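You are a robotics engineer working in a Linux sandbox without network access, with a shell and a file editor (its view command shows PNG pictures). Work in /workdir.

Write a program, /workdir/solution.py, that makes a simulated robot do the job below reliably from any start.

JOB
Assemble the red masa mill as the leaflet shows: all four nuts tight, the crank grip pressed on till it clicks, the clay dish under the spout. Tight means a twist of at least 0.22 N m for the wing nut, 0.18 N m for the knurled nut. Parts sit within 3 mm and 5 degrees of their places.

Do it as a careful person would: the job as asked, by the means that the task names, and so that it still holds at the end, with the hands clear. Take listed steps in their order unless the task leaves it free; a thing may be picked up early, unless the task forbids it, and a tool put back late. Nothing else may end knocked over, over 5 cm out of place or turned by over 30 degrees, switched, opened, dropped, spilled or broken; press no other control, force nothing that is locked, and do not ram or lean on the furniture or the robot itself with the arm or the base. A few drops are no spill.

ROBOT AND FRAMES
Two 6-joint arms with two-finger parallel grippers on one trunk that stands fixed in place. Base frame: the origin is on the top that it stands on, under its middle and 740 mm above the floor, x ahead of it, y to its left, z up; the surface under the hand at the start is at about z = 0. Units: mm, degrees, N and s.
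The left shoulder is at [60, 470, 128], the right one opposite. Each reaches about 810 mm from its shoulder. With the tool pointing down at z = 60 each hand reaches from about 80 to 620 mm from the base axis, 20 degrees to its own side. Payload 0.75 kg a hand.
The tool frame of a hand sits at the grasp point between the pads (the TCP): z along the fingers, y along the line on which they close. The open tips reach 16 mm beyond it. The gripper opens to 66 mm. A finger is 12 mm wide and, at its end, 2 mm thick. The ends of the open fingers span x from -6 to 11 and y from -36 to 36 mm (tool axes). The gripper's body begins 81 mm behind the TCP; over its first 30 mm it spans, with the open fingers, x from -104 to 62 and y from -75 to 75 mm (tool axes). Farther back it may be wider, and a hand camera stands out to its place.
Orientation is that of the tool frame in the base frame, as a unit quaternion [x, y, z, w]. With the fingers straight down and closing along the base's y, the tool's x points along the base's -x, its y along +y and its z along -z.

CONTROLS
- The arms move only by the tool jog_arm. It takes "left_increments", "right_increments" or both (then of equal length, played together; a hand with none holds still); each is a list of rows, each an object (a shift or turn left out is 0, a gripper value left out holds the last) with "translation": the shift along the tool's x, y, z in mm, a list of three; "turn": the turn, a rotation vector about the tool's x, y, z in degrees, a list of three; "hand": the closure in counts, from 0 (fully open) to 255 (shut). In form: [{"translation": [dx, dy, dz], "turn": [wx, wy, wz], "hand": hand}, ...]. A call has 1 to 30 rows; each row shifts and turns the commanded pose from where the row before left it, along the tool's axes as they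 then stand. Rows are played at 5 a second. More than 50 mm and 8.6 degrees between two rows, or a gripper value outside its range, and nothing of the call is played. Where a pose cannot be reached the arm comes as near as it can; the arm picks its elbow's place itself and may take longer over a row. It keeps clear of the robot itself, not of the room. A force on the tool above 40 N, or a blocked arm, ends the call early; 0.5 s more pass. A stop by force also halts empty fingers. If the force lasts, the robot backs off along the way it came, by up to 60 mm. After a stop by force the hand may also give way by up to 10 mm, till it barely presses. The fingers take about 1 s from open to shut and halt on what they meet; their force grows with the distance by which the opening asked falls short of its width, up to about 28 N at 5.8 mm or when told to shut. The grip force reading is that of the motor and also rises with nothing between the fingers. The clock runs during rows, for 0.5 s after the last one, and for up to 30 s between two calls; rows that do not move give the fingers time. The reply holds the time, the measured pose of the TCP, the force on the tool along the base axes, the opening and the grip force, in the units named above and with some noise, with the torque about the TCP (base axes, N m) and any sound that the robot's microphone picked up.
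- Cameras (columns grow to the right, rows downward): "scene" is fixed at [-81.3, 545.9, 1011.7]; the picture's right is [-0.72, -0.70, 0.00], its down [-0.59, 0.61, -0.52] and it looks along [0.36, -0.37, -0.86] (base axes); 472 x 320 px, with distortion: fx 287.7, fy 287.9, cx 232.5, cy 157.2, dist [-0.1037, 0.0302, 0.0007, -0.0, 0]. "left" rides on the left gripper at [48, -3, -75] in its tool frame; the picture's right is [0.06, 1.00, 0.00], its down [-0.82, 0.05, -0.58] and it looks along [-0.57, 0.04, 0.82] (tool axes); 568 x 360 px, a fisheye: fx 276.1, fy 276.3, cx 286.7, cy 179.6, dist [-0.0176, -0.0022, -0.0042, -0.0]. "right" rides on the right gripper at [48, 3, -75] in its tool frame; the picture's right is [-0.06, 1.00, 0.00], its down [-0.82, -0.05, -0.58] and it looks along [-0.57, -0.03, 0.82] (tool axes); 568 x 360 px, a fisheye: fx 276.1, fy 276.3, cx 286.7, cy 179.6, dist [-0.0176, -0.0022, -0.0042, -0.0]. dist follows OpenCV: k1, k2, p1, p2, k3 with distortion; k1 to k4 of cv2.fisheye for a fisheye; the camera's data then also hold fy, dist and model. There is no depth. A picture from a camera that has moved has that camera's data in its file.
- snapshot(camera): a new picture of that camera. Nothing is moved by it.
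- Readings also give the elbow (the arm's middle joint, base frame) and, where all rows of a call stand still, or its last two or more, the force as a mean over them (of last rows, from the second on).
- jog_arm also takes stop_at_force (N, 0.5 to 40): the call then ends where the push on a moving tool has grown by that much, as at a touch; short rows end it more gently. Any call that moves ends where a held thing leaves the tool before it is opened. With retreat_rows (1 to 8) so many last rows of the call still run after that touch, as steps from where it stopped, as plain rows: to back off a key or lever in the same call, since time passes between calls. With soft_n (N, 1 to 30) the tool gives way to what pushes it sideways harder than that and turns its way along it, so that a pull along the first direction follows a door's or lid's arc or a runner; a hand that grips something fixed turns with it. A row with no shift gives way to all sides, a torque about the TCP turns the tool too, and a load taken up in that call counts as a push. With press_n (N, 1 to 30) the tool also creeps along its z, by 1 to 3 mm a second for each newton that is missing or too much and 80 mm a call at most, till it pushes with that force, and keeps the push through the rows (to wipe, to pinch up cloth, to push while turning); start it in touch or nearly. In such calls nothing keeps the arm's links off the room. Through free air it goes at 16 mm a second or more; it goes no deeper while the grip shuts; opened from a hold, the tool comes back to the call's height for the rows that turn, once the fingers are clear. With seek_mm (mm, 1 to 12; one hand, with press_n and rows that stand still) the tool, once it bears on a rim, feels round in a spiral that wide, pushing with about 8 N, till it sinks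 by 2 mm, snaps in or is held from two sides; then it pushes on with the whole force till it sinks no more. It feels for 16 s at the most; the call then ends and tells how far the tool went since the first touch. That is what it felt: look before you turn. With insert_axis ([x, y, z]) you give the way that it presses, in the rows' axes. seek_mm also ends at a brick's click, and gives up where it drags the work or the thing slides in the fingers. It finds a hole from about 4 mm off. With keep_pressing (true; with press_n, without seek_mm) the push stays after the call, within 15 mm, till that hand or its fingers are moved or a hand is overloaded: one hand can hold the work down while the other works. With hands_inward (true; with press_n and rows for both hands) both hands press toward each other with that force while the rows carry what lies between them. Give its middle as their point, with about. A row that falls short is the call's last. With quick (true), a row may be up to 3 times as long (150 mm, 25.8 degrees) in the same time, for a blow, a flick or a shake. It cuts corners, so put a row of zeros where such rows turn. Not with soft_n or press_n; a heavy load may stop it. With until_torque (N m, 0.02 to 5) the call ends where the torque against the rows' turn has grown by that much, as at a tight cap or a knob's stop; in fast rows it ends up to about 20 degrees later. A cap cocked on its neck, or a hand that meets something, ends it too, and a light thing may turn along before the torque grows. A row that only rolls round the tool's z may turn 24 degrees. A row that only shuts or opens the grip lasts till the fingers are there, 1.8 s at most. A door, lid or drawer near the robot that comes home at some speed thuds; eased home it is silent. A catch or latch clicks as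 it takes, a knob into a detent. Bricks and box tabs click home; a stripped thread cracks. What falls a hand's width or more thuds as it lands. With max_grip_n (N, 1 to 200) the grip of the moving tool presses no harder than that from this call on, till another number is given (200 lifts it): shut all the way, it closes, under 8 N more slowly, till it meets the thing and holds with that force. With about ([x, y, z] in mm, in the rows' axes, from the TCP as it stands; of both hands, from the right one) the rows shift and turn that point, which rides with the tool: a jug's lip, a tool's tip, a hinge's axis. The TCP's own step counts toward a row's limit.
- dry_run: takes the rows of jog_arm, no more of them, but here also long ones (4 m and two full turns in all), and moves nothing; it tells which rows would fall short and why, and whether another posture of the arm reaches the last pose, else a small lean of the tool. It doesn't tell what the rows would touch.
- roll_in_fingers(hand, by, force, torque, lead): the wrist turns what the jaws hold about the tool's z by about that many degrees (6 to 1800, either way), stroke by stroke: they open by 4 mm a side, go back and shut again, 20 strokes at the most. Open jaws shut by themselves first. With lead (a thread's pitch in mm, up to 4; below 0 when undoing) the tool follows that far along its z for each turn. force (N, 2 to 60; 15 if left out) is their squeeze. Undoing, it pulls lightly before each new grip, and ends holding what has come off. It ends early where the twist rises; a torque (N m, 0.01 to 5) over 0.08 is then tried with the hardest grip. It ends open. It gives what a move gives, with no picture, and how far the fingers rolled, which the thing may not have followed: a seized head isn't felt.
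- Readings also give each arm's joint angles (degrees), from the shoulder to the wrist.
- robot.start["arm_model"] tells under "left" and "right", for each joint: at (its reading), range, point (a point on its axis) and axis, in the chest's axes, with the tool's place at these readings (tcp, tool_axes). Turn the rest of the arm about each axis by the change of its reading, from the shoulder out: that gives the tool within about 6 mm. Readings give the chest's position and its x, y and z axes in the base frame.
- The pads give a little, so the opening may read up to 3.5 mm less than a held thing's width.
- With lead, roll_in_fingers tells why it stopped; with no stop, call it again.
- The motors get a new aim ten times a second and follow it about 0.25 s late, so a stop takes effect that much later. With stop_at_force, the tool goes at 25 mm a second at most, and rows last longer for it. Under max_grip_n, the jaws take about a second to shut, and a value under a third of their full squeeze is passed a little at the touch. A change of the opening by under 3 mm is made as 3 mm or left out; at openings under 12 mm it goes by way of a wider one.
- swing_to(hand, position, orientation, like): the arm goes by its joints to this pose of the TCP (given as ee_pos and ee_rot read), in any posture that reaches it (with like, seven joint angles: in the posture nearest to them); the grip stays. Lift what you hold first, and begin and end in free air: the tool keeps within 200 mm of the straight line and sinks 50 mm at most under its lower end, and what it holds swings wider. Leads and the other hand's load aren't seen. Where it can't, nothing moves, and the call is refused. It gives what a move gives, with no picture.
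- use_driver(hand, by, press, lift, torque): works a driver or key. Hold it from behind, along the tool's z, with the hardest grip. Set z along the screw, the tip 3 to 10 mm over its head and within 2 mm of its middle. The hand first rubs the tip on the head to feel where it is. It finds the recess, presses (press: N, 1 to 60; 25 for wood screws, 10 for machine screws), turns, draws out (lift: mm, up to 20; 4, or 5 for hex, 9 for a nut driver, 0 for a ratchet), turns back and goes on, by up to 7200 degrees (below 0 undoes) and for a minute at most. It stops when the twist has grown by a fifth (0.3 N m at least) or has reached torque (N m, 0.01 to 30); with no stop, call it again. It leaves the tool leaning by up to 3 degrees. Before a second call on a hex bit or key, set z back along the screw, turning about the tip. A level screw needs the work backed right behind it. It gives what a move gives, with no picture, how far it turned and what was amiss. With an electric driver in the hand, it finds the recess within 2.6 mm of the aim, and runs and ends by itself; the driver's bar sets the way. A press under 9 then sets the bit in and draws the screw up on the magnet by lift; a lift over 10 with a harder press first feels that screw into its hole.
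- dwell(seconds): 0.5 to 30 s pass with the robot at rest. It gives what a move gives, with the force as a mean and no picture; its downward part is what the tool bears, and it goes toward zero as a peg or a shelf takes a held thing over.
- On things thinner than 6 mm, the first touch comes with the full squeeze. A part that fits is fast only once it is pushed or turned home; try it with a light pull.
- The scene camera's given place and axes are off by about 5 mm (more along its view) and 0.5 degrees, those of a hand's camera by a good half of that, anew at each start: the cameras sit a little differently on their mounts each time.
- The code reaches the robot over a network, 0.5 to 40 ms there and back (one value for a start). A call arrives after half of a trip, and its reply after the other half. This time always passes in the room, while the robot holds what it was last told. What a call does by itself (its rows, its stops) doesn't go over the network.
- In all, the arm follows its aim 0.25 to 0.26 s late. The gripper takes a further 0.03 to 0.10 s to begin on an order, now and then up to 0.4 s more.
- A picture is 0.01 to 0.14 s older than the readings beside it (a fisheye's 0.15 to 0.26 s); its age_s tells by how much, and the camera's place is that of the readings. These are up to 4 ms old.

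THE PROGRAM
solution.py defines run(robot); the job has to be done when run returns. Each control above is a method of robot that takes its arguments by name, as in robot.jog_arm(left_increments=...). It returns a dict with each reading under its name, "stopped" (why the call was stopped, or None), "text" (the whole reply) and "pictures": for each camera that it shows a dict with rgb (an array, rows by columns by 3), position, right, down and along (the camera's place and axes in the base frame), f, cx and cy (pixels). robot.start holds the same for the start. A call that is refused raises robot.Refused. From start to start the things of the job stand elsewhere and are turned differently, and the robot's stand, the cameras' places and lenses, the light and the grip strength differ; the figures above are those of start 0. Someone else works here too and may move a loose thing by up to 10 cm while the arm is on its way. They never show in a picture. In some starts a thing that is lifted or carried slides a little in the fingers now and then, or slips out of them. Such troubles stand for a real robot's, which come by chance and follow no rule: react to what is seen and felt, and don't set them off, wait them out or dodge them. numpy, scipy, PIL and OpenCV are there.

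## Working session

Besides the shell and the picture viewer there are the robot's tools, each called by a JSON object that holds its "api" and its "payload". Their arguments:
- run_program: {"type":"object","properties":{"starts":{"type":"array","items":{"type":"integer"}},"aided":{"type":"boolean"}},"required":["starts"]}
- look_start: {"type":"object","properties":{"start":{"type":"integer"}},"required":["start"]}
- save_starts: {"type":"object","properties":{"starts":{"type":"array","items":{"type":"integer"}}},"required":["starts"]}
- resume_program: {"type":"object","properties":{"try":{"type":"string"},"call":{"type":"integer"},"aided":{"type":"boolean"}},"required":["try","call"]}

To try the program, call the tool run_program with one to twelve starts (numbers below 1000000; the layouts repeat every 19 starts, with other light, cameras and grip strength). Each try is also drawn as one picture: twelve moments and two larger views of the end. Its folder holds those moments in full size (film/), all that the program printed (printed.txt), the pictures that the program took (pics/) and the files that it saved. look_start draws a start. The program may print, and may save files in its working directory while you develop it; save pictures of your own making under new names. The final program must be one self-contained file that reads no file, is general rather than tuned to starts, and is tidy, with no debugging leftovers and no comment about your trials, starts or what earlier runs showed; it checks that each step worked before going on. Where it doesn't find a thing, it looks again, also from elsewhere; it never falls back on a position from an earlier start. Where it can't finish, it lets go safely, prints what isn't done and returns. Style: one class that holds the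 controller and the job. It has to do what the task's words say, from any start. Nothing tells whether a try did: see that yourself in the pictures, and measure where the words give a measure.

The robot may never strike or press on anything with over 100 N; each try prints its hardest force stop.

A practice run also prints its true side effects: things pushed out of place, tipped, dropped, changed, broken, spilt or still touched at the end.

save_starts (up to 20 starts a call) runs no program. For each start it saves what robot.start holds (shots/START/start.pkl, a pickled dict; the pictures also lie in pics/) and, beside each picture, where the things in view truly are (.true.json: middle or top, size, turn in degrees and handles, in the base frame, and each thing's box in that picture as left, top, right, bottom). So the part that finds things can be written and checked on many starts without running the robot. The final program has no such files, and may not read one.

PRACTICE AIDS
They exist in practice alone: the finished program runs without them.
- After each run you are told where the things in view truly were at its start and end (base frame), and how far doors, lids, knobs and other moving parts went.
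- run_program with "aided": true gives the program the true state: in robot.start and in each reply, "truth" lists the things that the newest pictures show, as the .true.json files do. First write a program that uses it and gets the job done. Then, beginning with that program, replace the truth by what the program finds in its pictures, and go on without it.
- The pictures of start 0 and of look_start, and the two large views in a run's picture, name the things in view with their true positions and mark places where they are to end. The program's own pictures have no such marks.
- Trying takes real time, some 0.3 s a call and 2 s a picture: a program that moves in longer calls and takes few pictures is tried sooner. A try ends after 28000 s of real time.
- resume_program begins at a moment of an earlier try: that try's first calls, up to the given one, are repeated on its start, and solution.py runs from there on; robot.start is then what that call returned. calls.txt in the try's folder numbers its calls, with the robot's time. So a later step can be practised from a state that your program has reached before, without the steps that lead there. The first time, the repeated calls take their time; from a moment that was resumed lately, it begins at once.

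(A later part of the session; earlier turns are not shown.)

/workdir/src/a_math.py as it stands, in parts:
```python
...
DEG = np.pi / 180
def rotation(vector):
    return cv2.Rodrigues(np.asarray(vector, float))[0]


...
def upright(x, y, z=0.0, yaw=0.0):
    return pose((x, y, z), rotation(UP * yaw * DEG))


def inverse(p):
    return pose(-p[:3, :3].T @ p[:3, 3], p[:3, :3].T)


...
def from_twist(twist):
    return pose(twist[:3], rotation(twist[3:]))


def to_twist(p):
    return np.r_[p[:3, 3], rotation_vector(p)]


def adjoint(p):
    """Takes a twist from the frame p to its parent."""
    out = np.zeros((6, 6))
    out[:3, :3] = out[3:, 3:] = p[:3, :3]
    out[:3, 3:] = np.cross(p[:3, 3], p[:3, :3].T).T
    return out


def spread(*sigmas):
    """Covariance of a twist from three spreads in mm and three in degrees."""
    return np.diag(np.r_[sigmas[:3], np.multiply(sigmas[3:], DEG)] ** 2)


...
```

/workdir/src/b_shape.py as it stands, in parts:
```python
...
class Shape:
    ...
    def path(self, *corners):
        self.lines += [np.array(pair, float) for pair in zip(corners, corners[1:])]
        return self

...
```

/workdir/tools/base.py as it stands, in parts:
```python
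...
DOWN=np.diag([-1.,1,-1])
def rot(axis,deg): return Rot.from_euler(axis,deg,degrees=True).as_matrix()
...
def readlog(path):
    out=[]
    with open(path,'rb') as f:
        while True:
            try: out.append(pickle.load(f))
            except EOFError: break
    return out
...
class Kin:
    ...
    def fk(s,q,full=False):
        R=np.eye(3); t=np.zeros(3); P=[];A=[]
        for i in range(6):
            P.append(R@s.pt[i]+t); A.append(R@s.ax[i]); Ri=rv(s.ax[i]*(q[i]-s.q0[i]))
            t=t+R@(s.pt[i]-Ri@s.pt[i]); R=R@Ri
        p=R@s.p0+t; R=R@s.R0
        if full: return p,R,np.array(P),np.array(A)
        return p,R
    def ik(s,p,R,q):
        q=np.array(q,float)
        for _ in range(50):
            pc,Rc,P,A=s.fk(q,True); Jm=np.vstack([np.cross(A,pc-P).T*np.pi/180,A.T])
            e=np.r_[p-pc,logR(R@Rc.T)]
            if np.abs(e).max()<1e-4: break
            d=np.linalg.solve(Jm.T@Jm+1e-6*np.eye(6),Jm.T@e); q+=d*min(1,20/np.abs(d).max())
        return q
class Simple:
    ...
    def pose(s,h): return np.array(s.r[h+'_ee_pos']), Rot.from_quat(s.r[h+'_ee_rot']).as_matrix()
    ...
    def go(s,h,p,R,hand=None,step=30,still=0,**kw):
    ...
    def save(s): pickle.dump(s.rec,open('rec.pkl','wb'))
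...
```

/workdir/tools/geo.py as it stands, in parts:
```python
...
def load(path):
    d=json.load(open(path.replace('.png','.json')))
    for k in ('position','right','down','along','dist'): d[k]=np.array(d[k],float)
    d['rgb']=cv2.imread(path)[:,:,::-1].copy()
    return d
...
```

```bash
cd /workdir && cat > tools/an6b.py <<'EOF'
exec(open('/workdir/tools/eng.py').read())
import sys; sys.path.insert(0,'/workdir/tools')
from base import Kin, J
from scipy.optimize import least_squares
# link masses (ViperX-like): only ratios matter
def torques(K,q):
    p,R,P,A=K.fk(q,True); z=R[:,2]
    coms=[(1,0.79,P[1]+0.68*(P[2]-P[1])),(2,0.32,P[2]+0.35*(P[4]-P[2])),(3,0.41,P[2]+0.85*(P[4]-P[2])),(4,0.12,P[4]+45*z),(5,0.75,P[4]+105*z+15*R[:,0]*0)]
    t=np.zeros(6)
    for j,m,c in coms:
        for i in range(j+1): t[i]+=A[i]@np.cross((c-P[i])/1000,[0,0,-9.81*m])
    return t
def prep(run):
    start,D=pickle.load(open(f'/workdir/v/{run}.pkl','rb')); K={h:Kin(start,h) for h in ('left','right')}
    D=[d for d in D if d['s']>0.5]; out=[]
    for h in K:
        Dh=[d for d in D if d['h']==h]; 
        if h=='left': Dh=Dh[:-7]
        mounts=[inverse(pose(*K[h].fk(d['q'])))@d['cam'] for d in Dh]; mt=pose(np.median([m[:3,3] for m in mounts],0),Rotation.from_matrix([m[:3,:3] for m in mounts]).mean().as_matrix())
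        for d in Dh:
            T=d['cam']@inverse(mt); d['q2']=K[h].ik(T[:3,3],T[:3,:3],d['q']); d['mt']=mt; d['tau']=torques(K[h],d['q2'])
            H=d['hist']; dq=np.diff(H,axis=0); s=np.zeros(6)
            for row in dq: s=np.clip(s+row,-0.5,0.5)
            d['dir']=s*2
            d['L']=np.linalg.cholesky(np.linalg.inv(np.linalg.inv(d['H']/0.5**2/4+1e-9*np.eye(6))+spread(.3,.3,.3,.1,.1,.1))).T
            out.append(d)
    return K,out
def fit(run,use,verbose=True):
    K,D=prep(run); 
    def unpack(x):
        a={}; i=4
        for h in K:
            a[h]=dict(off=x[i:i+6],k=x[i+6:i+12],b=x[i+12:i+18],m=x[i+18:i+24],base=x[i+24:i+30],sg=x[i+30:i+36]); i+=36
        return upright(*x[:4]),a
    sig=np.r_[100,100,10,10,np.tile(np.r_[[3]*6,[1,1,1,3,3,3] if 'k' in use else [1e-4]*6,[1]*6 if 'b' in use else [1e-4]*6,[2,2,3,.4,.4,.4],[3,3,3,.5,.5,.5] if 'B' in use else [1e-4]*6,[1]*6 if 's' in use else [1e-4]*6],2)]
    x0=np.r_[385,100,4,0,np.zeros(72)]
    def err(x,d):
        M,a=unpack(x); a=a[d['h']]; q=d['q2']+a['off']+a['k']*d['tau']+a['b']*d['dir']+a['sg']*np.tanh(d['tau']/0.02)
        S=pose(K[d['h']].pt[1]); B=S@from_twist(np.r_[a['base'][:3],a['base'][3:]*DEG])@inverse(S)
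        cam=B@pose(*K[d['h']].fk(q))@d['mt']@from_twist(np.r_[a['m'][:3],a['m'][3:]*DEG])
        return to_twist(inverse(cam)@M@inverse(d['rel']))
    def res(u):
        x=x0+u*sig; return np.r_[np.concatenate([d['L']@err(x,d) for d in D]),u]
    r=least_squares(res,np.zeros(len(x0)),loss='soft_l1',max_nfev=8); x=x0+r.x*sig; M,a=unpack(x)
    print(run,use,'cost %.0f'%r.cost,'n',len(D)*6,'mill',x[:4])
    for h in K:
        E=np.array([adjoint(inverse(pose((0,0,0))@inverse(d['mt'])))@err(x,d) for d in D if d['h']==h]); E[:,3:]/=DEG
        if verbose:
            for k,v in a[h].items():
                if abs(v).max()>1e-2: print('  ',h,k,v)
        print('  ',h,'rms at tcp',np.sqrt((E**2).mean(0)),'med',np.median(abs(E),0)*1.48)
    return K,D,x,err
if __name__=='__main__':
    for use in sys.argv[2:]: fit(sys.argv[1],use)
EOF
(python tools/an6b.py 006_start4 o k kb kbBs > v/o4.txt & python tools/an6b.py 006_start15 o k kb kbBs > v/o15.txt; wait); cat v/o4.txt v/o15.txt
```

```text
006_start4 o cost 2017 n 324 mill [394.55  88.14   4.2   -0.03]
   left off [ 0.03  0.25  0.19 -0.29  0.06 -0.07]
   left m [-0.   -0.01  0.03  0.    0.    0.  ]
   left rms at tcp [3.66 2.4  2.36 2.4  2.3  1.35] med [3.37 2.08 3.09 4.01 2.14 1.93]
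   right off [ 0.12 -0.12 -0.11 -0.11 -0.05 -0.07]
   right rms at tcp [1.57 2.09 0.96 0.51 0.6  0.35] med [1.29 2.81 1.23 0.42 0.81 0.5 ]
006_start4 k cost 1648 n 324 mill [394.02  88.06   4.15   0.01]
   left off [ 0.23  0.13  0.03 -1.01  0.04 -0.24]
   left k [-0.    0.06 -0.01 -0.06 -0.03 -0.  ]
   left m [-0.04  0.    0.06 -0.    0.    0.01]
   left rms at tcp [3.05 2.49 1.9  1.93 1.86 0.91] med [3.29 3.27 2.27 3.2  1.79 1.17]
   right off [ 0.21 -0.   -0.08 -0.42 -0.06 -0.1 ]
   right k [ 0.    0.02 -0.04 -0.07 -0.03  0.  ]
   right m [ 0.01  0.01  0.05 -0.    0.   -0.  ]
   right rms at tcp [1.45 2.14 2.25 0.44 0.48 0.26] med [1.39 3.09 2.82 0.3  0.72 0.27]
006_start4 kb cost 1554 n 324 mill [393.4   89.87   4.08   0.02]
   left off [ 0.12  0.08  0.03 -0.76  0.04 -0.18]
   left k [-0.    0.05 -0.   -0.05 -0.02 -0.  ]
   left b [ 0.    0.04 -0.05  0.    0.03 -0.01]
   left m [-0.02  0.    0.04 -0.    0.    0.01]
   left rms at tcp [2.14 1.93 1.8  2.12 1.98 1.08] med [2.06 2.39 1.64 3.58 1.62 1.45]
   right off [ 0.2  -0.03 -0.06 -0.32 -0.03 -0.12]
   right k [ 0.   -0.01 -0.03 -0.04 -0.02  0.  ]
   right b [-0.03  0.02 -0.03  0.01  0.01 -0.01]
   right m [ 0.01  0.01  0.03 -0.    0.   -0.  ]
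   right rms at tcp [0.92 1.51 1.01 0.46 0.48 0.28] med [0.84 1.09 1.09 0.29 0.55 0.37]
006_start4 kbBs cost 1550 n 324 mill [393.42  89.88   4.08   0.03]
   left off [ 0.12  0.08  0.03 -0.75  0.04 -0.18]
   left k [-0.    0.05 -0.   -0.04 -0.02 -0.  ]
   left b [ 0.    0.04 -0.05 -0.    0.03 -0.01]
   left m [-0.02  0.    0.04 -0.    0.    0.01]
   left base [-0.   -0.01 -0.01  0.01 -0.01 -0.  ]
   left sg [ 0.    0.01  0.   -0.02 -0.   -0.  ]
   left rms at tcp [2.13 1.9  1.8  2.11 1.98 1.08] med [2.05 2.38 1.67 3.58 1.61 1.45]
   right off [ 0.19 -0.02 -0.05 -0.32 -0.03 -0.11]
   right k [ 0.   -0.01 -0.03 -0.04 -0.02  0.  ]
   right b [-0.03  0.02 -0.03  0.01  0.01 -0.01]
   right m [ 0.01  0.01  0.02 -0.    0.   -0.  ]
   right base [-0.    0.02  0.   -0.   -0.    0.01]
   right sg [ 0.   -0.   -0.01 -0.02 -0.    0.  ]
   right rms at tcp [0.95 1.49 1.01 0.46 0.48 0.28] med [0.85 1.1  1.1  0.26 0.53 0.36]
006_start15 o cost 928 n 318 mill [398.6   87.97   4.07  -2.31]
   left off [ 0.79 -0.04 -0.78  0.03 -1.33  1.01]
   left m [-0.08 -0.02  0.04 -0.01  0.   -0.02]
   left rms at tcp [2.31 2.26 2.43 0.72 0.99 0.38] med [1.24 2.27 1.32 0.71 1.01 0.14]
   right off [-0.23  0.16 -0.42 -0.02 -0.06  0.13]
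   right m [ 0.03  0.08  0.19 -0.   -0.   -0.  ]
   right rms at tcp [3.49 3.87 1.79 0.61 0.77 0.31] med [4.36 2.44 1.03 0.44 1.   0.34]
006_start15 k cost 1085 n 318 mill [399.38  89.3    4.02  -2.28]
   left off [ 0.53 -0.07 -0.44  0.13 -0.81  0.66]
   left k [ 0.    0.04 -0.19  0.07 -0.12 -0.  ]
   left m [-0.05 -0.01  0.02 -0.01  0.   -0.01]
   left rms at tcp [2.63 2.58 2.69 0.87 1.18 0.49] med [1.76 2.8  1.34 0.92 1.37 0.33]
   right off [-0.17  0.09 -0.28 -0.02 -0.06  0.07]
   right k [-0.    0.05 -0.13 -0.16 -0.02 -0.  ]
   right m [ 0.01  0.05  0.11 -0.   -0.   -0.  ]
   right rms at tcp [3.43 3.75 1.78 0.65 0.88 0.33] med [4.74 1.81 1.99 0.45 1.25 0.39]
006_start15 kb cost 1057 n 318 mill [399.09  89.39   4.05  -2.22]
   left off [ 0.51 -0.06 -0.42  0.16 -0.79  0.65]
   left k [ 0.    0.03 -0.18  0.07 -0.12 -0.  ]
   left b [ 0.01  0.05 -0.02 -0.    0.01 -0.02]
   left m [-0.04 -0.01  0.02 -0.01  0.   -0.01]
   left rms at tcp [2.63 2.57 2.79 0.89 1.21 0.5 ] med [1.55 2.88 1.27 0.89 1.38 0.35]
   right off [-0.15  0.09 -0.28 -0.02 -0.08  0.04]
   right k [-0.    0.05 -0.13 -0.15 -0.02 -0.  ]
   right b [-0.09 -0.03  0.    0.04 -0.01 -0.01]
   right m [ 0.02  0.05  0.11 -0.   -0.   -0.  ]
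   right rms at tcp [3.03 3.46 1.76 0.63 0.9  0.32] med [3.69 1.78 1.61 0.46 1.22 0.43]
006_start15 kbBs cost 1044 n 318 mill [399.24  89.36   4.04  -2.22]
   left off [ 0.48 -0.06 -0.4   0.15 -0.76  0.64]
   left k [-0.    0.03 -0.18  0.06 -0.12 -0.  ]
   left b [ 0.01  0.05 -0.03 -0.    0.01 -0.02]
   left m [-0.04 -0.01  0.02 -0.01  0.   -0.01]
   left base [-0.06 -0.09 -0.04  0.   -0.   -0.01]
   left sg [-0.   -0.01 -0.04  0.03 -0.07 -0.  ]
   left rms at tcp [2.61 2.6  2.78 0.87 1.19 0.5 ] med [1.64 2.89 1.3  0.88 1.33 0.34]
   right off [-0.16  0.08 -0.28 -0.01 -0.08  0.04]
   right k [-0.    0.04 -0.13 -0.14 -0.02 -0.  ]
   right b [-0.08 -0.03 -0.    0.04 -0.01 -0.01]
   right m [ 0.02  0.05  0.1  -0.   -0.   -0.  ]
   right base [ 0.05  0.1   0.04 -0.   -0.   -0.  ]
   right sg [ 0.    0.01 -0.03 -0.06 -0.01 -0.  ]
   right rms at tcp [2.82 3.37 1.61 0.62 0.95 0.32] med [3.05 1.73 1.91 0.45 1.33 0.39]
```

```bash
cd /workdir && python - <<'EOF'
s=open('tools/an6b.py').read()
s=s.replace("""    r=least_squares(res,np.zeros(len(x0)),loss='soft_l1',max_nfev=8); x=x0+r.x*sig; M,a=unpack(x)
    print(run,use,'cost %.0f'%r.cost""","""    u=np.zeros(len(x0)); act=np.where(sig>1e-3)[0]
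    for it in range(6):
        r0=res(u)
        if it in (0,1,3): Jm=np.array([(res(u+1e-4*np.eye(len(u))[i])-r0)/1e-4 for i in act]).T
        w=np.ones(len(r0)); n=len(D)*6
        if it>1: w[:n]=np.repeat(1/np.sqrt(1+(r0[:n].reshape(-1,6)**2).mean(1)/4),6)
        u[act]-=np.linalg.lstsq(Jm*w[:,None],r0*w,rcond=None)[0]
    x=x0+u*sig; M,a=unpack(x); cost=np.log1p(res(u)**2).sum()
    print(run,use,'cost %.0f'%cost""")
open('tools/an6b.py','w').write(s)
EOF
(python tools/an6b.py 006_start4 o k kb kbBs > v/o4.txt & python tools/an6b.py 006_start15 o k kb kbBs > v/o15.txt; wait); cat v/o4.txt v/o15.txt
```

```text
006_start4 o cost 233 n 324 mill [391.69  92.27   2.51  -0.02]
   left off [ 1.3   0.09  0.21 -3.9   0.55  0.4 ]
   left m [-1.61 -2.64  2.34  0.02 -0.    0.05]
   left rms at tcp [1.07 0.74 1.02 0.25 0.2  0.21] med [0.7  0.48 0.57 0.06 0.16 0.12]
   right off [ 0.72 -0.14 -0.19 -1.32  0.1   0.63]
   right m [ 1.33 -1.11  2.41 -0.01  0.46  0.29]
   right rms at tcp [0.52 1.58 0.65 0.3  0.14 0.15] med [0.52 0.38 0.62 0.11 0.14 0.09]
006_start4 k cost 227 n 324 mill [392.38  91.65   2.14  -0.05]
   left off [ 1.3   0.51  0.35 -3.9   0.47  0.38]
   left k [ 0.   -0.04 -0.07 -0.26  0.14 -0.01]
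   left m [-1.46 -2.46  2.28  0.05 -0.02  0.04]
   left rms at tcp [1.03 0.75 1.   0.26 0.2  0.21] med [0.69 0.46 0.66 0.09 0.12 0.11]
   right off [ 0.64 -0.03  0.72 -1.32  0.02  0.59]
   right k [-0.   -0.02 -0.2   0.12  0.25 -0.01]
   right m [ 1.14 -1.23  2.46 -0.07  0.47  0.3 ]
   right rms at tcp [0.51 1.57 0.62 0.31 0.14 0.15] med [0.44 0.41 0.62 0.12 0.13 0.09]
006_start4 kb cost 216 n 324 mill [392.4   91.7    2.17  -0.05]
   left off [ 1.31  0.45  0.93 -3.91  0.41  0.38]
   left k [-0.   -0.03 -0.22 -0.41  0.29  0.03]
   left b [-0.03 -0.06 -0.01 -0.01  0.02 -0.08]
   left m [-1.32 -2.53  2.01  0.07 -0.02  0.03]
   left rms at tcp [0.96 0.72 0.91 0.25 0.2  0.2 ] med [0.63 0.58 0.43 0.09 0.16 0.1 ]
   right off [ 0.63  0.07  0.59 -1.3   0.    0.57]
   right k [-0.   -0.03 -0.18 -0.    0.1  -0.01]
   right b [-0.03  0.02 -0.   -0.01 -0.   -0.  ]
   right m [ 1.21 -1.19  2.12 -0.02  0.46  0.29]
   right rms at tcp [0.51 1.56 0.59 0.31 0.14 0.16] med [0.41 0.48 0.48 0.12 0.13 0.13]
006_start4 kbBs cost 187 n 324 mill [393.27  90.08   3.25   0.05]
   left off [ 1.08  0.05  1.17 -3.73  0.34  0.33]
   left k [ 0.   -0.05 -0.33 -0.76  0.25  0.  ]
   left b [-0.02 -0.03 -0.01 -0.01  0.01 -0.08]
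   left m [-1.25 -2.48  1.08 -0.06 -0.08 -0.02]
   left base [-0.04 -1.62  1.97  0.84  0.34 -0.03]
   left sg [ 0.    0.01  0.13 -0.02  0.01  0.02]
   left rms at tcp [0.86 0.68 0.81 0.24 0.18 0.19] med [0.58 0.34 0.44 0.07 0.09 0.09]
   right off [ 0.51 -0.38  0.63 -1.39  0.19  0.29]
   right k [-0.   -0.   -0.17  0.17 -0.03  0.  ]
   right b [-0.01  0.   -0.01  0.01  0.   -0.01]
   right m [ 0.34 -0.19  0.39 -0.08  0.4   0.28]
   right base [ 0.03  1.63 -1.9   0.08  0.25  0.01]
   right sg [-0.   -0.04  0.07 -0.02  0.02  0.01]
   right rms at tcp [0.56 1.44 0.54 0.3  0.12 0.15] med [0.27 0.29 0.3  0.14 0.08 0.07]
006_start15 o cost 282 n 318 mill [399.19  86.94   4.7   -0.52]
   left off [ 0.89 -0.15 -0.18 -0.89 -2.28  3.11]
   left m [-3.1   1.43 -0.77 -0.02 -0.13 -0.03]
   left rms at tcp [1.78 1.54 2.51 0.4  0.68 0.18] med [1.23 0.4  0.63 0.12 0.26 0.12]
   right off [-0.94 -0.03 -0.43  0.54  1.05 -2.04]
   right m [-0.46  4.33  2.95 -0.25  0.26  0.15]
   right rms at tcp [0.8  1.6  1.12 0.32 0.21 0.3 ] med [0.6  0.69 1.06 0.1  0.15 0.08]
006_start15 k cost 279 n 318 mill [398.64  86.64   4.71  -0.56]
   left off [ 0.96 -0.21 -0.33 -0.89 -2.23  3.13]
   left k [0.   0.01 0.03 0.21 0.08 0.01]
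   left m [-3.14  1.26 -0.54 -0.06 -0.13 -0.03]
   left rms at tcp [1.78 1.54 2.49 0.39 0.67 0.18] med [1.25 0.4  0.63 0.1  0.25 0.12]
   right off [-0.91  0.04  1.49  0.53  0.9  -1.97]
   right k [-0.   -0.03 -0.42 -0.14  0.1   0.03]
   right m [-0.21  4.36  2.65 -0.2   0.25  0.14]
   right rms at tcp [0.78 1.56 1.03 0.32 0.21 0.3 ] med [0.6  0.68 0.97 0.11 0.18 0.12]
006_start15 kb cost 277 n 318 mill [398.76  86.56   4.41  -0.58]
   left off [ 0.96 -0.11 -0.82 -0.89 -2.23  3.11]
   left k [-0.   -0.    0.15  0.08 -0.09  0.01]
   left b [-0.02  0.01 -0.04 -0.02 -0.02 -0.01]
   left m [-3.06  1.08 -0.54 -0.05 -0.13 -0.03]
   left rms at tcp [1.75 1.52 2.47 0.39 0.66 0.18] med [1.17 0.58 0.9  0.14 0.27 0.12]
   right off [-0.92  0.07  1.48  0.54  0.87 -1.98]
   right k [-0.   -0.03 -0.41  0.04  0.1   0.03]
   right b [-0.02 -0.01 -0.01  0.04  0.   -0.02]
   right m [-0.21  4.27  2.52 -0.22  0.24  0.13]
   right rms at tcp [0.79 1.51 1.01 0.33 0.21 0.3 ] med [0.63 0.55 1.   0.11 0.17 0.13]
006_start15 kbBs cost 266 n 318 mill [399.6   86.67   4.1   -0.64]
   left off [ 0.98 -0.16 -0.94 -1.   -2.34  3.05]
   left k [ 0.   -0.03  0.18 -0.19 -0.06 -0.01]
   left b [-0.03  0.   -0.04 -0.03 -0.   -0.02]
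   left m [-3.01  0.78 -0.66 -0.15 -0.07  0.  ]
   left base [-0.13  0.74  1.41  0.28  0.49 -0.03]
   left sg [-0.   -0.02 -0.1   0.   -0.02 -0.04]
   left rms at tcp [1.78 1.54 2.48 0.39 0.65 0.18] med [1.02 0.44 0.77 0.11 0.21 0.09]
   right off [-0.84  0.25  0.8   0.45  0.81 -1.9 ]
   right k [-0.   -0.04 -0.33 -0.24  0.02  0.02]
   right b [-0.03 -0.01 -0.01  0.02  0.01 -0.02]
   right m [ 0.18  5.23  2.23 -0.15  0.13  0.04]
   right base [ 0.11 -0.73 -1.42  0.08  0.18 -0.02]
   right sg [-0.    0.03  0.09  0.    0.09  0.13]
   right rms at tcp [0.76 1.49 0.94 0.32 0.21 0.3 ] med [0.5  0.62 0.72 0.11 0.13 0.1 ]
```

```bash
cd /workdir && cat > tools/an6c.py <<'EOF'
exec(open('/workdir/tools/an6b.py').read().split("if __name__")[0])
K,D,x,err=fit(sys.argv[1],'o',False)
for d in D:
    e=err(x,d); z=d['L']@e; e=adjoint(d['mt'])@e; e[3:]/=DEG
    if np.sqrt((z**2).mean())>2.0: print(d['h'][0],'%.2f'%d['s'],d['n'],'z %.1f'%np.sqrt((z**2).mean()),e,'dq',(d['q2']-d['q']),'q',d['q'].round(0))
EOF
for r in 4 15 8; do python tools/an6c.py 006_start$r; done
```

```text
006_start4 o cost 233 n 324 mill [391.69  92.27   2.51  -0.02]
   left rms at tcp [1.07 0.74 1.02 0.25 0.2  0.21] med [0.7  0.48 0.57 0.06 0.16 0.12]
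   right rms at tcp [0.52 1.58 0.65 0.3  0.14 0.15] med [0.52 0.38 0.62 0.11 0.14 0.09]
l 0.69 897 z 2.1 [-0.72 -1.83 -0.19 -0.35 -0.18 -0.27] dq [-0.   -0.02  0.03  0.    0.01 -0.02] q [ 43.  11.  66.   6. 100. -12.]
l 0.72 831 z 3.2 [-0.35  2.11  1.2   0.5   0.01  0.55] dq [ 0.06  0.03 -0.02 -0.08  0.07  0.09] q [ 76.  11.  79. -30.  82.  66.]
l 0.78 477 z 6.1 [3.89 1.55 3.24 0.03 0.48 0.88] dq [ 0.06 -0.31  0.56 -0.06 -0.3   0.  ] q [ 50.  45.  16.   4. 116.   5.]
l 0.51 651 z 2.5 [ 2.13  1.31 -1.56  0.62 -0.36  0.25] dq [ 0.1  -0.02  0.11 -0.15 -0.02  0.17] q [58. 36. 39. -8. 94. 78.]
l 0.57 627 z 5.0 [-2.57  0.05  1.86  1.12  0.79 -0.28] dq [ 0.08 -2.85  5.81 -0.29 -2.89 -0.68] q [ 37.  45.  14.  12. 108. -69.]
r 0.60 859 z 2.3 [-0.51  2.61  0.4   0.43  0.05  0.29] dq [-0.06 -0.01  0.08  0.06 -0.12 -0.1 ] q [ 59. -15. 114.   4.  39.  -6.]
r 0.55 815 z 4.7 [-0.93 -6.14  0.49 -1.18  0.11  0.12] dq [-0.02  0.1  -0.2  -0.04  0.03 -0.04] q [ 30.  27.  54.  36.  91. -75.]
r 0.57 959 z 2.7 [-0.54 -1.99 -1.69 -0.46  0.33 -0.52] dq [-0.02  0.09 -0.05  0.02  0.02 -0.02] q [ 69.   8.  76. -11.  75.  25.]
006_start15 o cost 282 n 318 mill [399.19  86.94   4.7   -0.52]
   left rms at tcp [1.78 1.54 2.51 0.4  0.68 0.18] med [1.23 0.4  0.63 0.12 0.26 0.12]
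   right rms at tcp [0.8  1.6  1.12 0.32 0.21 0.3 ] med [0.6  0.69 1.06 0.1  0.15 0.08]
l 0.61 918 z 2.9 [-3.73  0.04 -0.82 -0.12  0.81  0.27] dq [ 0.05 -0.    0.02  0.02  0.01  0.05] q [ 43.  11.  67.   7. 100. -12.]
l 0.54 725 z 5.2 [ 6.23  2.49 -1.13  0.78 -1.81 -0.21] dq [ 0.04  0.04 -0.1  -0.03  0.03  0.01] q [ 60.   7.  80. -13.  74.  29.]
l 0.62 408 z 12.5 [ -3.22  -0.73 -12.4   -0.6   -2.96  -0.35] dq [ 0.03  0.63 -1.12  0.05  0.62 -0.  ] q [ 46.  42.  15.   4. 116. -11.]
l 0.59 872 z 4.2 [-0.91  4.14  1.33  1.    0.22  0.5 ] dq [-0.07  0.37 -0.63  0.06  0.39  0.03] q [ 28.  36.  31.  18. 113. -90.]
l 0.58 589 z 2.6 [-0.47 -4.82 -1.04 -1.19  0.3  -0.24] dq [ 0.    0.03 -0.13 -0.1   0.04 -0.  ] q [51. -1. 90. -2. 66.  5.]
l 0.60 628 z 3.1 [-2.29  1.72  0.06  0.49  0.72  0.25] dq [-0.05  0.09 -0.11  0.03  0.12 -0.02] q [ 31.  20.  66.  16.  88. -67.]
l 0.70 529 z 8.2 [-3.15  4.49 -5.69 -1.03 -0.49 -0.49] dq [-0.06  0.66 -1.29  0.09  0.69  0.1 ] q [ 37.  45.  13.  12. 110. -69.]
r 0.56 771 z 4.9 [ 2.54 -6.62 -2.69 -1.32 -0.39 -0.16] dq [ 0.03  0.02 -0.04  0.02 -0.07 -0.01] q [ 39.  -3.  97.  34.  60. -61.]
r 0.60 950 z 2.1 [ 1.17 -0.75  1.14  0.08 -0.38 -0.58] dq [ 0.07 -0.04  0.08 -0.01 -0.02  0.04] q [ 69.   8.  76. -11.  75.  25.]
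r 0.57 834 z 3.8 [ 0.64 -1.2  -2.73 -0.33  0.22 -0.75] dq [-0.02  0.07 -0.14  0.01  0.08 -0.01] q [ 72.  17.  68. -12.  72.  18.]
r 0.51 871 z 2.9 [ 0.92 -1.04  1.26  0.02 -0.44 -0.95] dq [ 0.07  0.   -0.01  0.05  0.03 -0.01] q [ 66.   3.  84. -12.  74.  17.]
006_start8 o cost 316 n 318 mill [396.1   89.02   2.66  -0.92]
   left rms at tcp [1.76 1.05 1.32 0.3  0.46 0.59] med [0.91 0.63 1.05 0.14 0.2  0.11]
   right rms at tcp [0.49 1.47 0.67 0.28 0.09 0.15] med [0.48 1.18 0.49 0.32 0.1  0.15]
l 0.57 834 z 4.4 [-4.51  0.96 -3.35  0.18  1.22  0.4 ] dq [ 0.01 -0.    0.09 -0.04 -0.04  0.01] q [ 43.  12.  66.   7. 100. -13.]
l 0.68 843 z 2.8 [ 0.65  1.48  1.49  0.49 -0.18  0.48] dq [-0.05 -0.    0.07  0.04 -0.04  0.  ] q [ 76.  12.  78. -30.  83.  66.]
l 0.53 633 z 3.1 [ 1.97 -3.75 -0.21 -0.7  -0.53  0.5 ] dq [-0.01 -0.06  0.03  0.05 -0.02 -0.02] q [ 60.   7.  81. -13.  74.  29.]
l 0.73 401 z 2.5 [-0.53 -0.43 -2.85 -0.3  -0.31  0.07] dq [ 0.03 -0.11  0.32 -0.05 -0.09 -0.01] q [ 46.  42.  15.   4. 115. -11.]
l 0.66 869 z 2.9 [-1.12  1.37 -1.2   0.4   0.35  0.48] dq [ 0.06 -0.1   0.25  0.07 -0.12 -0.02] q [  36.   38.   28.   10.  103. -104.]
l 0.69 913 z 2.1 [-0.27 -0.54 -1.58  0.07  0.28  0.19] dq [-0.01 -0.14  0.28  0.02 -0.12 -0.02] q [ 28.  37.  30.  18. 114. -90.]
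l 0.53 508 z 7.9 [-1.9   1.76 -0.04  1.11  0.22  2.9 ] dq [ 0.01 -0.02  0.13  0.05 -0.1  -0.07] q [ 52.  29.  40.  -6. 105. -16.]
l 0.66 652 z 2.3 [-0.93  0.28 -1.74 -0.07  0.15 -0.15] dq [ 0.01 -0.04  0.11  0.04 -0.1  -0.05] q [ 31.  20.  66.  16.  87. -68.]
l 0.65 564 z 2.1 [-0.54  0.43 -1.91  0.11  0.33  0.06] dq [ 0.03 -0.13  0.2   0.05 -0.07 -0.04] q [ 33.  33.  43.  13.  86. -77.]
l 0.70 741 z 2.0 [ 0.33  0.14  1.92 -0.1  -0.05 -0.02] dq [-0.01 -0.08  0.1   0.08 -0.01  0.02] q [ 67.  25.  58. -18.  80.  84.]
l 0.58 618 z 3.0 [ 3.34 -0.73  0.67 -0.25 -0.78 -0.26] dq [ 0.02 -0.06 -0.05  0.05  0.04 -0.01] q [ 69.  10.  81. -29.  73.  58.]
l 0.70 551 z 5.7 [-4.74  0.03 -3.19 -0.49  0.48 -0.85] dq [ 0.03 -0.38  0.61  0.03 -0.36 -0.08] q [ 36.  44.  15.  12. 108. -70.]
l 0.54 475 z 5.6 [-5.25 -2.27 -1.06 -0.51  1.88 -1.2 ] dq [-0.04 -0.14  0.22 -0.04 -0.05  0.02] q [ 53.  41.  28.  -2. 107.  10.]
l 0.76 353 z 2.1 [ 1.88  1.04 -0.09 -0.01 -0.06  0.02] dq [-0.01  0.    0.05 -0.03  0.02  0.03] q [52. 30. 53. -2. 81.  2.]
r 0.57 752 z 2.3 [ 0.84 -1.11 -1.05 -0.49 -0.13  0.16] dq [-0.05  0.11 -0.25 -0.01  0.1  -0.04] q [67. 31. 43. -8. 98. 34.]
r 0.61 878 z 2.7 [-0.08  3.28  1.02  0.62  0.08  0.02] dq [-0.05  0.    0.01  0.01 -0.05 -0.06] q [ 59. -15. 114.   5.  39.  -7.]
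r 0.61 836 z 2.3 [-0.07  2.61  0.33  0.42  0.04  0.2 ] dq [ 0.05  0.07 -0.02  0.04  0.04  0.01] q [ 66.   3.  84. -12.  73.  16.]
```

```bash
cd /workdir && cat > tools/an6d.py <<'EOF'
exec(open('/workdir/tools/an6b.py').read().split("if __name__")[0])
from base import readlog
run=sys.argv[1]
L=readlog(f'/workdir/runs/{run}/log.pkl'); start=L[0][2]; K={h:Kin(start,h) for h in ('left','right')}
r=L[5][2]
for n,kw,r,dt in L[5:8]:
    if n=='jog_arm': print({k:(np.array(v).tolist()) for k,v in r.items() if k.startswith('left')}); break
rec=pickle.load(open(f'/workdir/runs/{run}/rec.pkl','rb'))
for i,(h,p,R,(pm,Rm),q,F,T,st) in enumerate(rec):
    if i<int(sys.argv[2]) or i>int(sys.argv[3]): continue
    k=K[h]; qc=k.ik(p,R,q); qm=k.ik(pm,Rm,q); _,_,P,A=k.fk(qm,True)
    tau=np.cross(A,pm-P)/1000@np.array(F)+A@np.array(T)
    print(i,h[0],(pm-p).round(1),'dq',(qc-qm),'tau',-tau,'g',torques(k,qm)[1:3].round(1))
EOF
python tools/an6d.py 006_start4 1 52
```

```text
{'left_ee_pos': [463.2, 200.4, 238.6], 'left_ee_rot': [0.852, 0.463, -0.221, 0.106], 'left_force': [-5.4, 2.1, -2.5], 'left_mean force': [-5.21, 1.94, -2.43], 'left_wrist_torque': [0.02, -0.06, 0.04], 'left_width': 66.1, 'left_grasp_force': 0.1, 'left_joint angles': [22.8, 30.4, 0.0, 48.4, 28.7, 106.0, -93.3], 'left_elbow': [247.1, 390.9, 357.0], "left joints allow a turn about the tool's z of": [80.0, -260.0]}
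1 l [-1.3  1.3  4.1] dq [ 0.04  0.5   0.08 -0.07 -0.22 -0.07] tau [-0.08  0.15 -0.46 -0.02 -0.5  -0.02] g [6.3 3.9]
2 l [-1.7  0.8  1.1] dq [ 0.3   0.62 -0.75 -0.54  0.39  0.08] tau [-0.35 -0.22 -1.12  0.07 -0.62  0.01] g [6.2 3.8]
3 l [0.4 1.4 2. ] dq [ 0.29  0.36 -0.29 -0.3   0.23 -0.12] tau [-0.57 -0.5  -1.32  0.15 -1.06 -0.02] g [8.  3.8]
4 l [60.2 43.7  1.8] dq [  8.22  24.   -36.56  -2.75  33.47  29.91] tau [ 0.56 -0.05 -1.17 -0.1  -0.85  0.01] g [6.5 4. ]
5 l [ 91.3   9.1 -13.4] dq [ 17.45   2.53  -4.94 -13.13  18.46  48.7 ] tau [-0.32  0.    0.79 -0.04  0.55 -0.  ] g [6.2 4.2]
6 l [ 52.1 -66.1 -24.2] dq [ -1.87 -20.36  29.6    1.66  -2.8   15.06] tau [ 0.13 -0.78 -1.05  0.09 -1.03 -0.04] g [8.4 3.5]
7 l [ 35.8 -37.2 -49.4] dq [ 1.84 -2.33 -7.72 -0.07 15.46 18.54] tau [-0.04 -0.3   0.65 -0.05  0.8  -0.01] g [6.9 4. ]
8 l [ 70.  -84.6 -19.3] dq [ -3.26 -25.31  36.96  -0.88  -5.81  12.1 ] tau [-0.46 -0.43 -0.76 -0.09 -0.75  0.  ] g [8.6 3.7]
9 l [ 57.7 -47.5 -46.4] dq [ 2.43 -9.23  3.25  1.92 13.1  18.3 ] tau [ 0.24  0.48  1.59  0.15  1.11 -0.  ] g [7.  4.1]
10 l [ 86.  -80.5 -23.4] dq [ -4.81 -27.68  39.78  -0.12  -7.17   9.86] tau [-0.64 -1.09 -1.4  -0.05 -1.06 -0.03] g [8.3 3.6]
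11 l [ 50.5 -56.3 -26.2] dq [ -0.91 -21.23  32.83   2.96  -5.47  19.15] tau [-0.07 -0.17 -0.39 -0.06 -0.53  0.03] g [8.8 3.5]
12 l [ 58.9 -24.3 -49.5] dq [ 8.76 -3.12 -7.75 -4.62 21.06 26.04] tau [-0.12 -0.06  0.98 -0.    0.61  0.02] g [5.3 4.3]
13 l [ 70.1 -39.2 -44.8] dq [ 8.19 -7.77 -1.97 -7.14 18.51 27.13] tau [-0.48 -0.46 -0.78 -0.15 -0.28  0.03] g [5.3 4.3]
14 l [ 84.4 -63.9 -29.6] dq [  3.26 -15.02  10.79  -5.95  12.05  23.21] tau [ 0.14 -0.22 -1.08  0.09 -0.66 -0.03] g [6.4 4.2]
15 l [ 40.9 -14.3 -39.1] dq [  1.54   6.07 -18.32   6.17  24.86  13.26] tau [ 0.4  -0.57 -1.15 -0.16 -0.56 -0.  ] g [7. 4.]
16 l [ 53.9 -52.4 -27.1] dq [-0.01 -9.82  9.94  2.83  9.04 19.25] tau [ 0.11 -1.25 -1.91  0.   -1.29  0.01] g [7.8 3.8]
17 l [ 38.4 -54.8 -22.1] dq [-0.4  -9.34 10.74  1.87  7.79 18.52] tau [-0.13 -1.22 -1.8  -0.19 -1.4   0.01] g [8.6 3.9]
18 l [ 51.4 -48.7 -43.4] dq [ 2.71 -7.69  1.61  0.02 15.08 19.35] tau [-0.39 -0.07  1.19 -0.03  0.96 -0.01] g [7.4 4.2]
19 l [ 91.8 -69.9 -27.1] dq [ -1.5  -21.57  24.03  -1.34   0.64  18.4 ] tau [-0.28 -0.8  -1.54  0.15 -0.86 -0.04] g [7.4 4. ]
20 l [ 79.3 -93.9 -14.5] dq [ -3.   -25.5   35.72  -4.04  -5.26  14.98] tau [-0.38 -0.43 -1.63 -0.06 -1.62 -0.02] g [8.7 4. ]
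21 l [ 30.4 -40.  -27.1] dq [ 0.94 -0.6  -6.22  1.45 18.76 16.08] tau [ 0.42 -0.6  -1.54 -0.1  -1.02 -0.02] g [7.8 4.1]
22 l [ 50.7 -31.7 -47. ] dq [  4.74   0.01 -11.25   2.27  24.74  13.79] tau [-0.12  0.18  1.32  0.21  0.85 -0.03] g [6.2 4.2]
23 l [ 60.5 -51.3 -29. ] dq [  0.91 -11.42  10.73   1.39   7.36  20.6 ] tau [-0.27 -0.63 -1.6  -0.03 -1.04 -0.01] g [7.4 4. ]
24 l [ 57.8 -52.5 -43. ] dq [  2.42 -12.95   9.35  -2.36   7.42  22.65] tau [0.42 0.29 1.33 0.09 0.9  0.02] g [7.4 4.1]
25 l [  45.6 -103.3  -29. ] dq [ -6.51 -26.96  40.35  -1.49  -6.32  -2.97] tau [-0.06  0.23 -0.2  -0.01 -0.57 -0.01] g [8.9 3.5]
26 l [ 41.9 -94.8 -29.3] dq [ -3.37 -23.15  33.53   0.87  -3.4    2.54] tau [ 0.23 -0.69 -1.05  0.04 -0.98  0.01] g [8.8 3.7]
27 l [ 50.9 -94.4 -50.1] dq [ -2.38 -17.18   9.89   0.52  12.62   1.75] tau [-0.12  0.28  1.24 -0.02  0.74 -0.02] g [6.3 4.2]
28 l [ 40.7 -98.3 -28. ] dq [ -3.72 -17.88  21.13   0.6    3.48   1.65] tau [-0.29 -0.77 -1.72 -0.13 -1.22 -0.03] g [8.3 4.1]
29 l [ 41.1 -98.2 -25.6] dq [ -3.72 -18.01  21.81   0.7    2.86   1.61] tau [-0.29 -0.13 -0.58 -0.09 -0.55  0.02] g [8.3 4.1]
30 l [ 42.1 -99.1 -24.4] dq [ -3.7  -18.09  22.1    0.71   2.92   1.57] tau [ 0.22  1.02  0.87  0.08  0.26 -0.04] g [8.3 4.1]
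31 l [ 42.3 -99.5 -24.2] dq [ -3.71 -18.15  22.23   0.72   2.85   1.55] tau [0.38 1.15 1.04 0.16 0.35 0.03] g [8.3 4.1]
32 l [ 42.8 -99.7 -24.6] dq [ -3.67 -18.2   22.23   0.69   2.9    1.69] tau [ 0.29  0.6   0.49  0.11  0.09 -0.03] g [8.4 4.1]
33 l [ 42.7 -99.8 -25.2] dq [ -3.67 -18.22  22.16   0.64   2.88   1.69] tau [-0.06  0.7   0.71 -0.01  0.24 -0.02] g [8.4 4.1]
34 l [ 42.6 -99.6 -28.4] dq [ -3.68 -18.28  21.69   0.69   3.27   1.67] tau [-0.4   0.05 -0.46 -0.14 -0.41  0.02] g [8.4 4.1]
35 l [ 42.4 -99.  -28.1] dq [ -3.66 -18.2   21.62   0.69   3.24   1.65] tau [-0.16 -0.48 -1.42 -0.03 -1.06  0.02] g [8.3 4.1]
36 l [ 42.2 -98.7 -27.2] dq [ -3.64 -18.28  21.96   0.63   2.88   1.69] tau [ 0.14 -1.15 -1.78  0.09 -1.08  0.02] g [8.4 4.1]
37 l [ 42.1 -98.7 -27. ] dq [ -3.66 -18.24  21.93   0.69   2.97   1.66] tau [-0.12 -0.5  -1.5  -0.06 -1.17 -0.02] g [8.3 4.1]
38 l [ 41.8 -98.1 -29.1] dq [ -3.62 -18.24  21.57   0.58   3.13   1.61] tau [ 0.21  0.05 -1.05  0.07 -1.   -0.  ] g [8.3 4.1]
39 l [ 41.5 -97.8 -27.4] dq [ -3.64 -18.16  21.77   0.62   2.95   1.7 ] tau [ 0.26 -1.05 -1.85  0.07 -1.23 -0.01] g [8.3 4.1]
40 l [ 41.4 -97.6 -27. ] dq [ -3.65 -18.09  21.73   0.68   3.02   1.7 ] tau [ 0.28 -0.65 -1.62  0.1  -1.21  0.  ] g [8.3 4.1]
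41 l [ 41.2 -97.4 -27. ] dq [ -3.66 -18.09  21.74   0.7    3.01   1.59] tau [ 0.08 -0.43 -1.42  0.03 -1.14  0.02] g [8.3 4.1]
42 l [ 40.8 -96.9 -28.9] dq [ -3.64 -17.99  21.25   0.64   3.3    1.61] tau [ 0.39 -0.93 -1.93  0.15 -1.38 -0.  ] g [8.3 4.1]
43 l [ 40.6 -96.8 -27. ] dq [ -3.68 -18.01  21.66   0.7    3.01   1.59] tau [ 0.16 -0.69 -1.56  0.07 -1.17 -0.01] g [8.3 4.1]
44 l [ 40.9 -97.2 -24. ] dq [ -3.7  -18.13  22.39   0.77   2.5    1.47] tau [-0.56  0.66  0.56 -0.17  0.15  0.01] g [8.3 4.1]
45 l [ 41.4 -97.7 -24.8] dq [ -3.67 -18.31  22.54   0.7    2.43   1.6 ] tau [ 0.1   0.68  0.7   0.03  0.29 -0.03] g [8.3 4.1]
46 l [ 41.8 -98.2 -25. ] dq [ -3.66 -18.39  22.62   0.7    2.44   1.59] tau [-0.19  0.77  0.66 -0.02  0.18  0.  ] g [8.3 4.1]
47 l [ 41.9 -98.8 -24.4] dq [ -3.68 -18.34  22.59   0.65   2.56   1.57] tau [ 0.19  0.54  0.33  0.08 -0.01  0.02] g [8.3 4.1]
48 l [ 42.  -98.8 -27.3] dq [ -3.64 -18.51  22.37   0.57   2.6    1.7 ] tau [0.06 1.01 0.79 0.06 0.18 0.02] g [8.4 4.1]
49 l [ 44.4 -98.  -32.5] dq [ -3.35 -18.84  21.89   0.57   3.01   1.98] tau [0.37 0.08 0.65 0.12 0.53 0.01] g [8.4 4.1]
50 l [ 43.4 -99.  -41.6] dq [ -3.42 -19.22  20.79   0.5    3.75   1.94] tau [0.02 0.28 1.22 0.04 0.96 0.02] g [8.4 4.1]
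51 l [ 44.3 -99.6 -46.2] dq [ -3.31 -19.63  20.54   0.45   4.06   2.03] tau [-0.18  0.47  1.82 -0.06  1.43 -0.01] g [8.4 4.1]
52 l [ 44.6 -99.2 -46.9] dq [ -3.21 -19.5   20.06   0.45   4.4    2.12] tau [ 0.06  0.47  1.84 -0.01  1.46 -0.01] g [8.3 4.1]
```

```bash
cd /workdir && cat > tools/an6e.py <<'EOF'
exec(open('/workdir/tools/an6b.py').read().split("if __name__")[0])
from base import readlog
run=sys.argv[1]
L=readlog(f'/workdir/runs/{run}/log.pkl'); start=L[0][2]; K={h:Kin(start,h) for h in ('left','right')}
calls=[c for c in L if c[0]=='jog_arm']
rec=pickle.load(open(f'/workdir/runs/{run}/rec.pkl','rb'))
C=pose(rec[3][1],rec[3][2]); q=rec[3][4]
for n,kw,r,dt in calls[3:6]: print(len(kw['left_increments']),r['time_s'],r['left_joint angles'],r['stopped'])
n,kw,r,dt=calls[4]
for row in kw['left_increments']:
    C=C@pose(row['translation'],rotation(np.array(row.get('turn',[0,0,0]))*DEG)); q=K['left'].ik(C[:3,3],C[:3,:3],q); print(C[:3,3],q)
print(r['text'])
for run in ('006_start15','006_start8'):
    rec=pickle.load(open(f'/workdir/runs/{run}/rec.pkl','rb')); print([int(np.linalg.norm(x[3][0]-x[1])) for x in rec])
EOF
python tools/an6e.py 006_start4
```

```text
7 9.1 [22.8, 30.4, 0.0, 48.4, 28.7, 106.0, -93.3] None
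22 12.7 [76.5, 11.3, 0.0, 78.9, -30.4, 82.1, 66.1] None
6 14.5 [60.4, 7.3, 0.0, 80.4, -13.1, 73.8, 28.8] None
[448.97 189.47 236.57] [ 24.65  24.46  58.45  27.93  97.87 -87.4 ]
[435.19 179.95 236.59] [ 26.62  19.09  66.72  27.15  90.33 -80.43]
[421.41 170.42 236.61] [ 29.04  14.39  73.6   25.81  83.36 -72.55]
[407.63 160.89 236.63] [ 31.96  10.29  79.34  23.68  76.91 -63.64]
[393.85 151.37 236.64] [ 35.4    6.78  84.04  20.53  71.1  -53.52]
[380.07 141.84 236.66] [ 39.35   3.94  87.74  16.15  66.13 -42.04]
[366.29 132.32 236.68] [ 43.74   1.82  90.44  10.47  62.31 -29.16]
[352.51 122.79 236.69] [ 48.48   0.51  92.12   3.69  59.98 -15.09]
[338.72 113.26 236.71] [53.4   0.05 92.79 -3.7  59.4  -0.38]
[324.94 103.74 236.73] [ 58.31   0.46  92.43 -10.95  60.65  14.2 ]
[311.16  94.21 236.74] [ 63.03   1.73  91.05 -17.38  63.57  27.96]
[297.38  84.69 236.76] [ 67.4    3.77  88.68 -22.59  67.83  40.44]
[283.6   75.16 236.78] [ 71.32   6.51  85.35 -26.51  73.07  51.54]
[269.82  65.63 236.79] [ 74.72   9.86  81.08 -29.25  79.    61.34]
[256.04  56.11 236.81] [ 77.61  13.75  75.86 -31.02  85.42  70.02]
[242.26  46.58 236.83] [ 80.01  18.14  69.65 -32.06  92.21  77.74]
[228.47  37.06 236.84] [ 81.95  23.05  62.33 -32.59  99.37  84.67]
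[214.69  27.53 236.86] [ 83.51  28.61  53.55 -32.84 107.01  90.84]
[200.91  18.   236.88] [ 84.71  35.25  42.42 -33.15 115.5   96.07]
[200.91  18.   236.88] [ 84.71  35.25  42.42 -33.15 115.5   96.07]
[200.91  18.   236.88] [ 84.71  35.25  42.42 -33.15 115.5   96.07]
[200.91  18.   236.88] [ 84.71  35.25  42.42 -33.15 115.5   96.07]
time_s: 12.7
left_ee_pos: [261.1, 61.7, 238.7]
left_ee_rot: [0.105, 0.957, 0.022, 0.269]
left_force: [-0.7, 4.5, -1.4]
left_wrist_torque: [-0.07, 0.01, -0.06]
left_width: 66.1
left_grasp_force: 0.1
left_joint angles: [76.5, 11.3, 0.0, 78.9, -30.4, 82.1, 66.1]
left_elbow: [87.1, 356.0, 411.0]
left hand out of reach, approached as far as the arm can: row 15 (row 15: the arm would meet the robot's body; short by 8.0 mm and 3.0 degrees)
right_ee_pos: [269.8, -299.1, 297.7]
right_ee_rot: [0.002, 1.0, -0.002, -0.007]
right_force: [1.8, 1.3, 1.0]
right_wrist_torque: [-0.06, 0.03, -0.01]
right_width: 66.1
right_grasp_force: 0.1
right_joint angles: [38.8, -14.9, 0.0, 92.6, 0.5, 103.1, 39.1]
right_elbow: [45.1, -481.9, 432.9]
left joints allow a turn about the tool's z of: [240.0, -100.0]
chest position: [-0.0, -0.2, 127.9]
chest axes: [[1.0, 0.0, 0.0], [0.0, 1.0, 0.0], [0.0, 0.0, 1.0]]
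head pan, tilt: [8.7, 57.5]
[2, 5, 2, 3, 74, 92, 89, 72, 109, 89, 118, 79, 80, 94, 106, 60, 81, 75, 85, 114, 119, 62, 78, 84, 90, 112, 106, 118, 109, 108, 109, 110, 110, 110, 111, 110, 110, 109, 109, 109, 108, 108, 108, 108, 107, 108, 108, 108, 109, 111, 113, 115, 117, 117, 115, 114, 111, 109, 108, 108, 109, 109, 109, 109, 110, 112, 114, 117, 117, 115, 112, 109, 107, 107, 110, 113, 116, 119, 118, 119, 118, 119, 118, 119, 116, 114, 111, 109, 107, 108, 108, 108, 109, 109, 109, 109, 109, 109, 109, 109, 110, 110, 121, 5, 3, 12, 5, 4, 3, 5, 3, 8, 1, 4, 7, 4, 4, 7, 4, 3, 3]
[3, 4, 3, 2, 74, 93, 89, 68, 110, 87, 121, 80, 79, 92, 105, 60, 81, 75, 83, 115, 119, 61, 78, 84, 90, 111, 104, 118, 107, 106, 107, 108, 109, 109, 109, 108, 108, 108, 107, 107, 107, 107, 106, 106, 106, 106, 107, 107, 108, 110, 112, 114, 116, 116, 115, 113, 111, 109, 107, 107, 107, 108, 107, 108, 109, 112, 114, 116, 115, 113, 110, 107, 106, 106, 109, 113, 115, 118, 118, 118, 118, 118, 117, 117, 114, 111, 109, 107, 107, 107, 107, 108, 108, 108, 108, 108, 108, 108, 108, 108, 108, 108, 118, 4, 6, 11, 4, 3, 4, 3, 5, 7, 1, 3, 9, 2, 1, 8, 3, 4, 3]
```

```bash
cd /workdir
cat > solution.py <<'EOF'
import sys; sys.path.insert(0,'/workdir/tools')
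from base import *
def run(robot):
    s=Simple(robot); h='left'; K=s.kin[h]; out=[]
    r=s.robot.dry_run(left_increments=[{'translation':[0,0,20]},{'translation':[0,0,20]}]); print({k:v for k,v in r.items() if k not in('truth','pictures')})
    r=s.robot.dry_run(left_increments=[{'translation':[100,-100,0]},{'translation':[100,0,0]},{'translation':[-900,0,0]}]); print({k:v for k,v in r.items() if k not in('truth','pictures')})
    s.go('right',[270,-300,300],DOWN)
    for p,R in (([350,150,225],rot('z',-45)@rot('y',-10)@DOWN),([260,320,120],rot('z',-45)@DOWN)):
        s.go(h,p,R,still=5); q=K.ik(np.array(p,float),R,s.q(h))
        for j in range(6):
            st=[.15,.2,.25,.3,.3,.3][j]
            for d in [1]*6+[-1]*12+[1]*6:
                q=q.copy(); q[j]+=d*st; s.go(h,*K.fk(q),still=1); out.append((j,q,s.pose(h),s.r['time_s']))
        for j in range(6):
            for d in (3,-3):
                q=q.copy(); q[j]+=d; s.go(h,*K.fk(q),step=49); out.append((10+j,q,s.pose(h),s.r['time_s']))
                for i in range(4): s.r=s.robot.dwell(seconds=0.5); out.append((10+j,q,s.pose(h),s.r['time_s']))
    pickle.dump(out,open('steps.pkl','wb'))
    r=s.robot.swing_to(hand='left',position=[300,300,300],orientation=[0,1,0,0]); print(r['text'][:300])
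    s.save()
EOF
```

```text
(no output)
```

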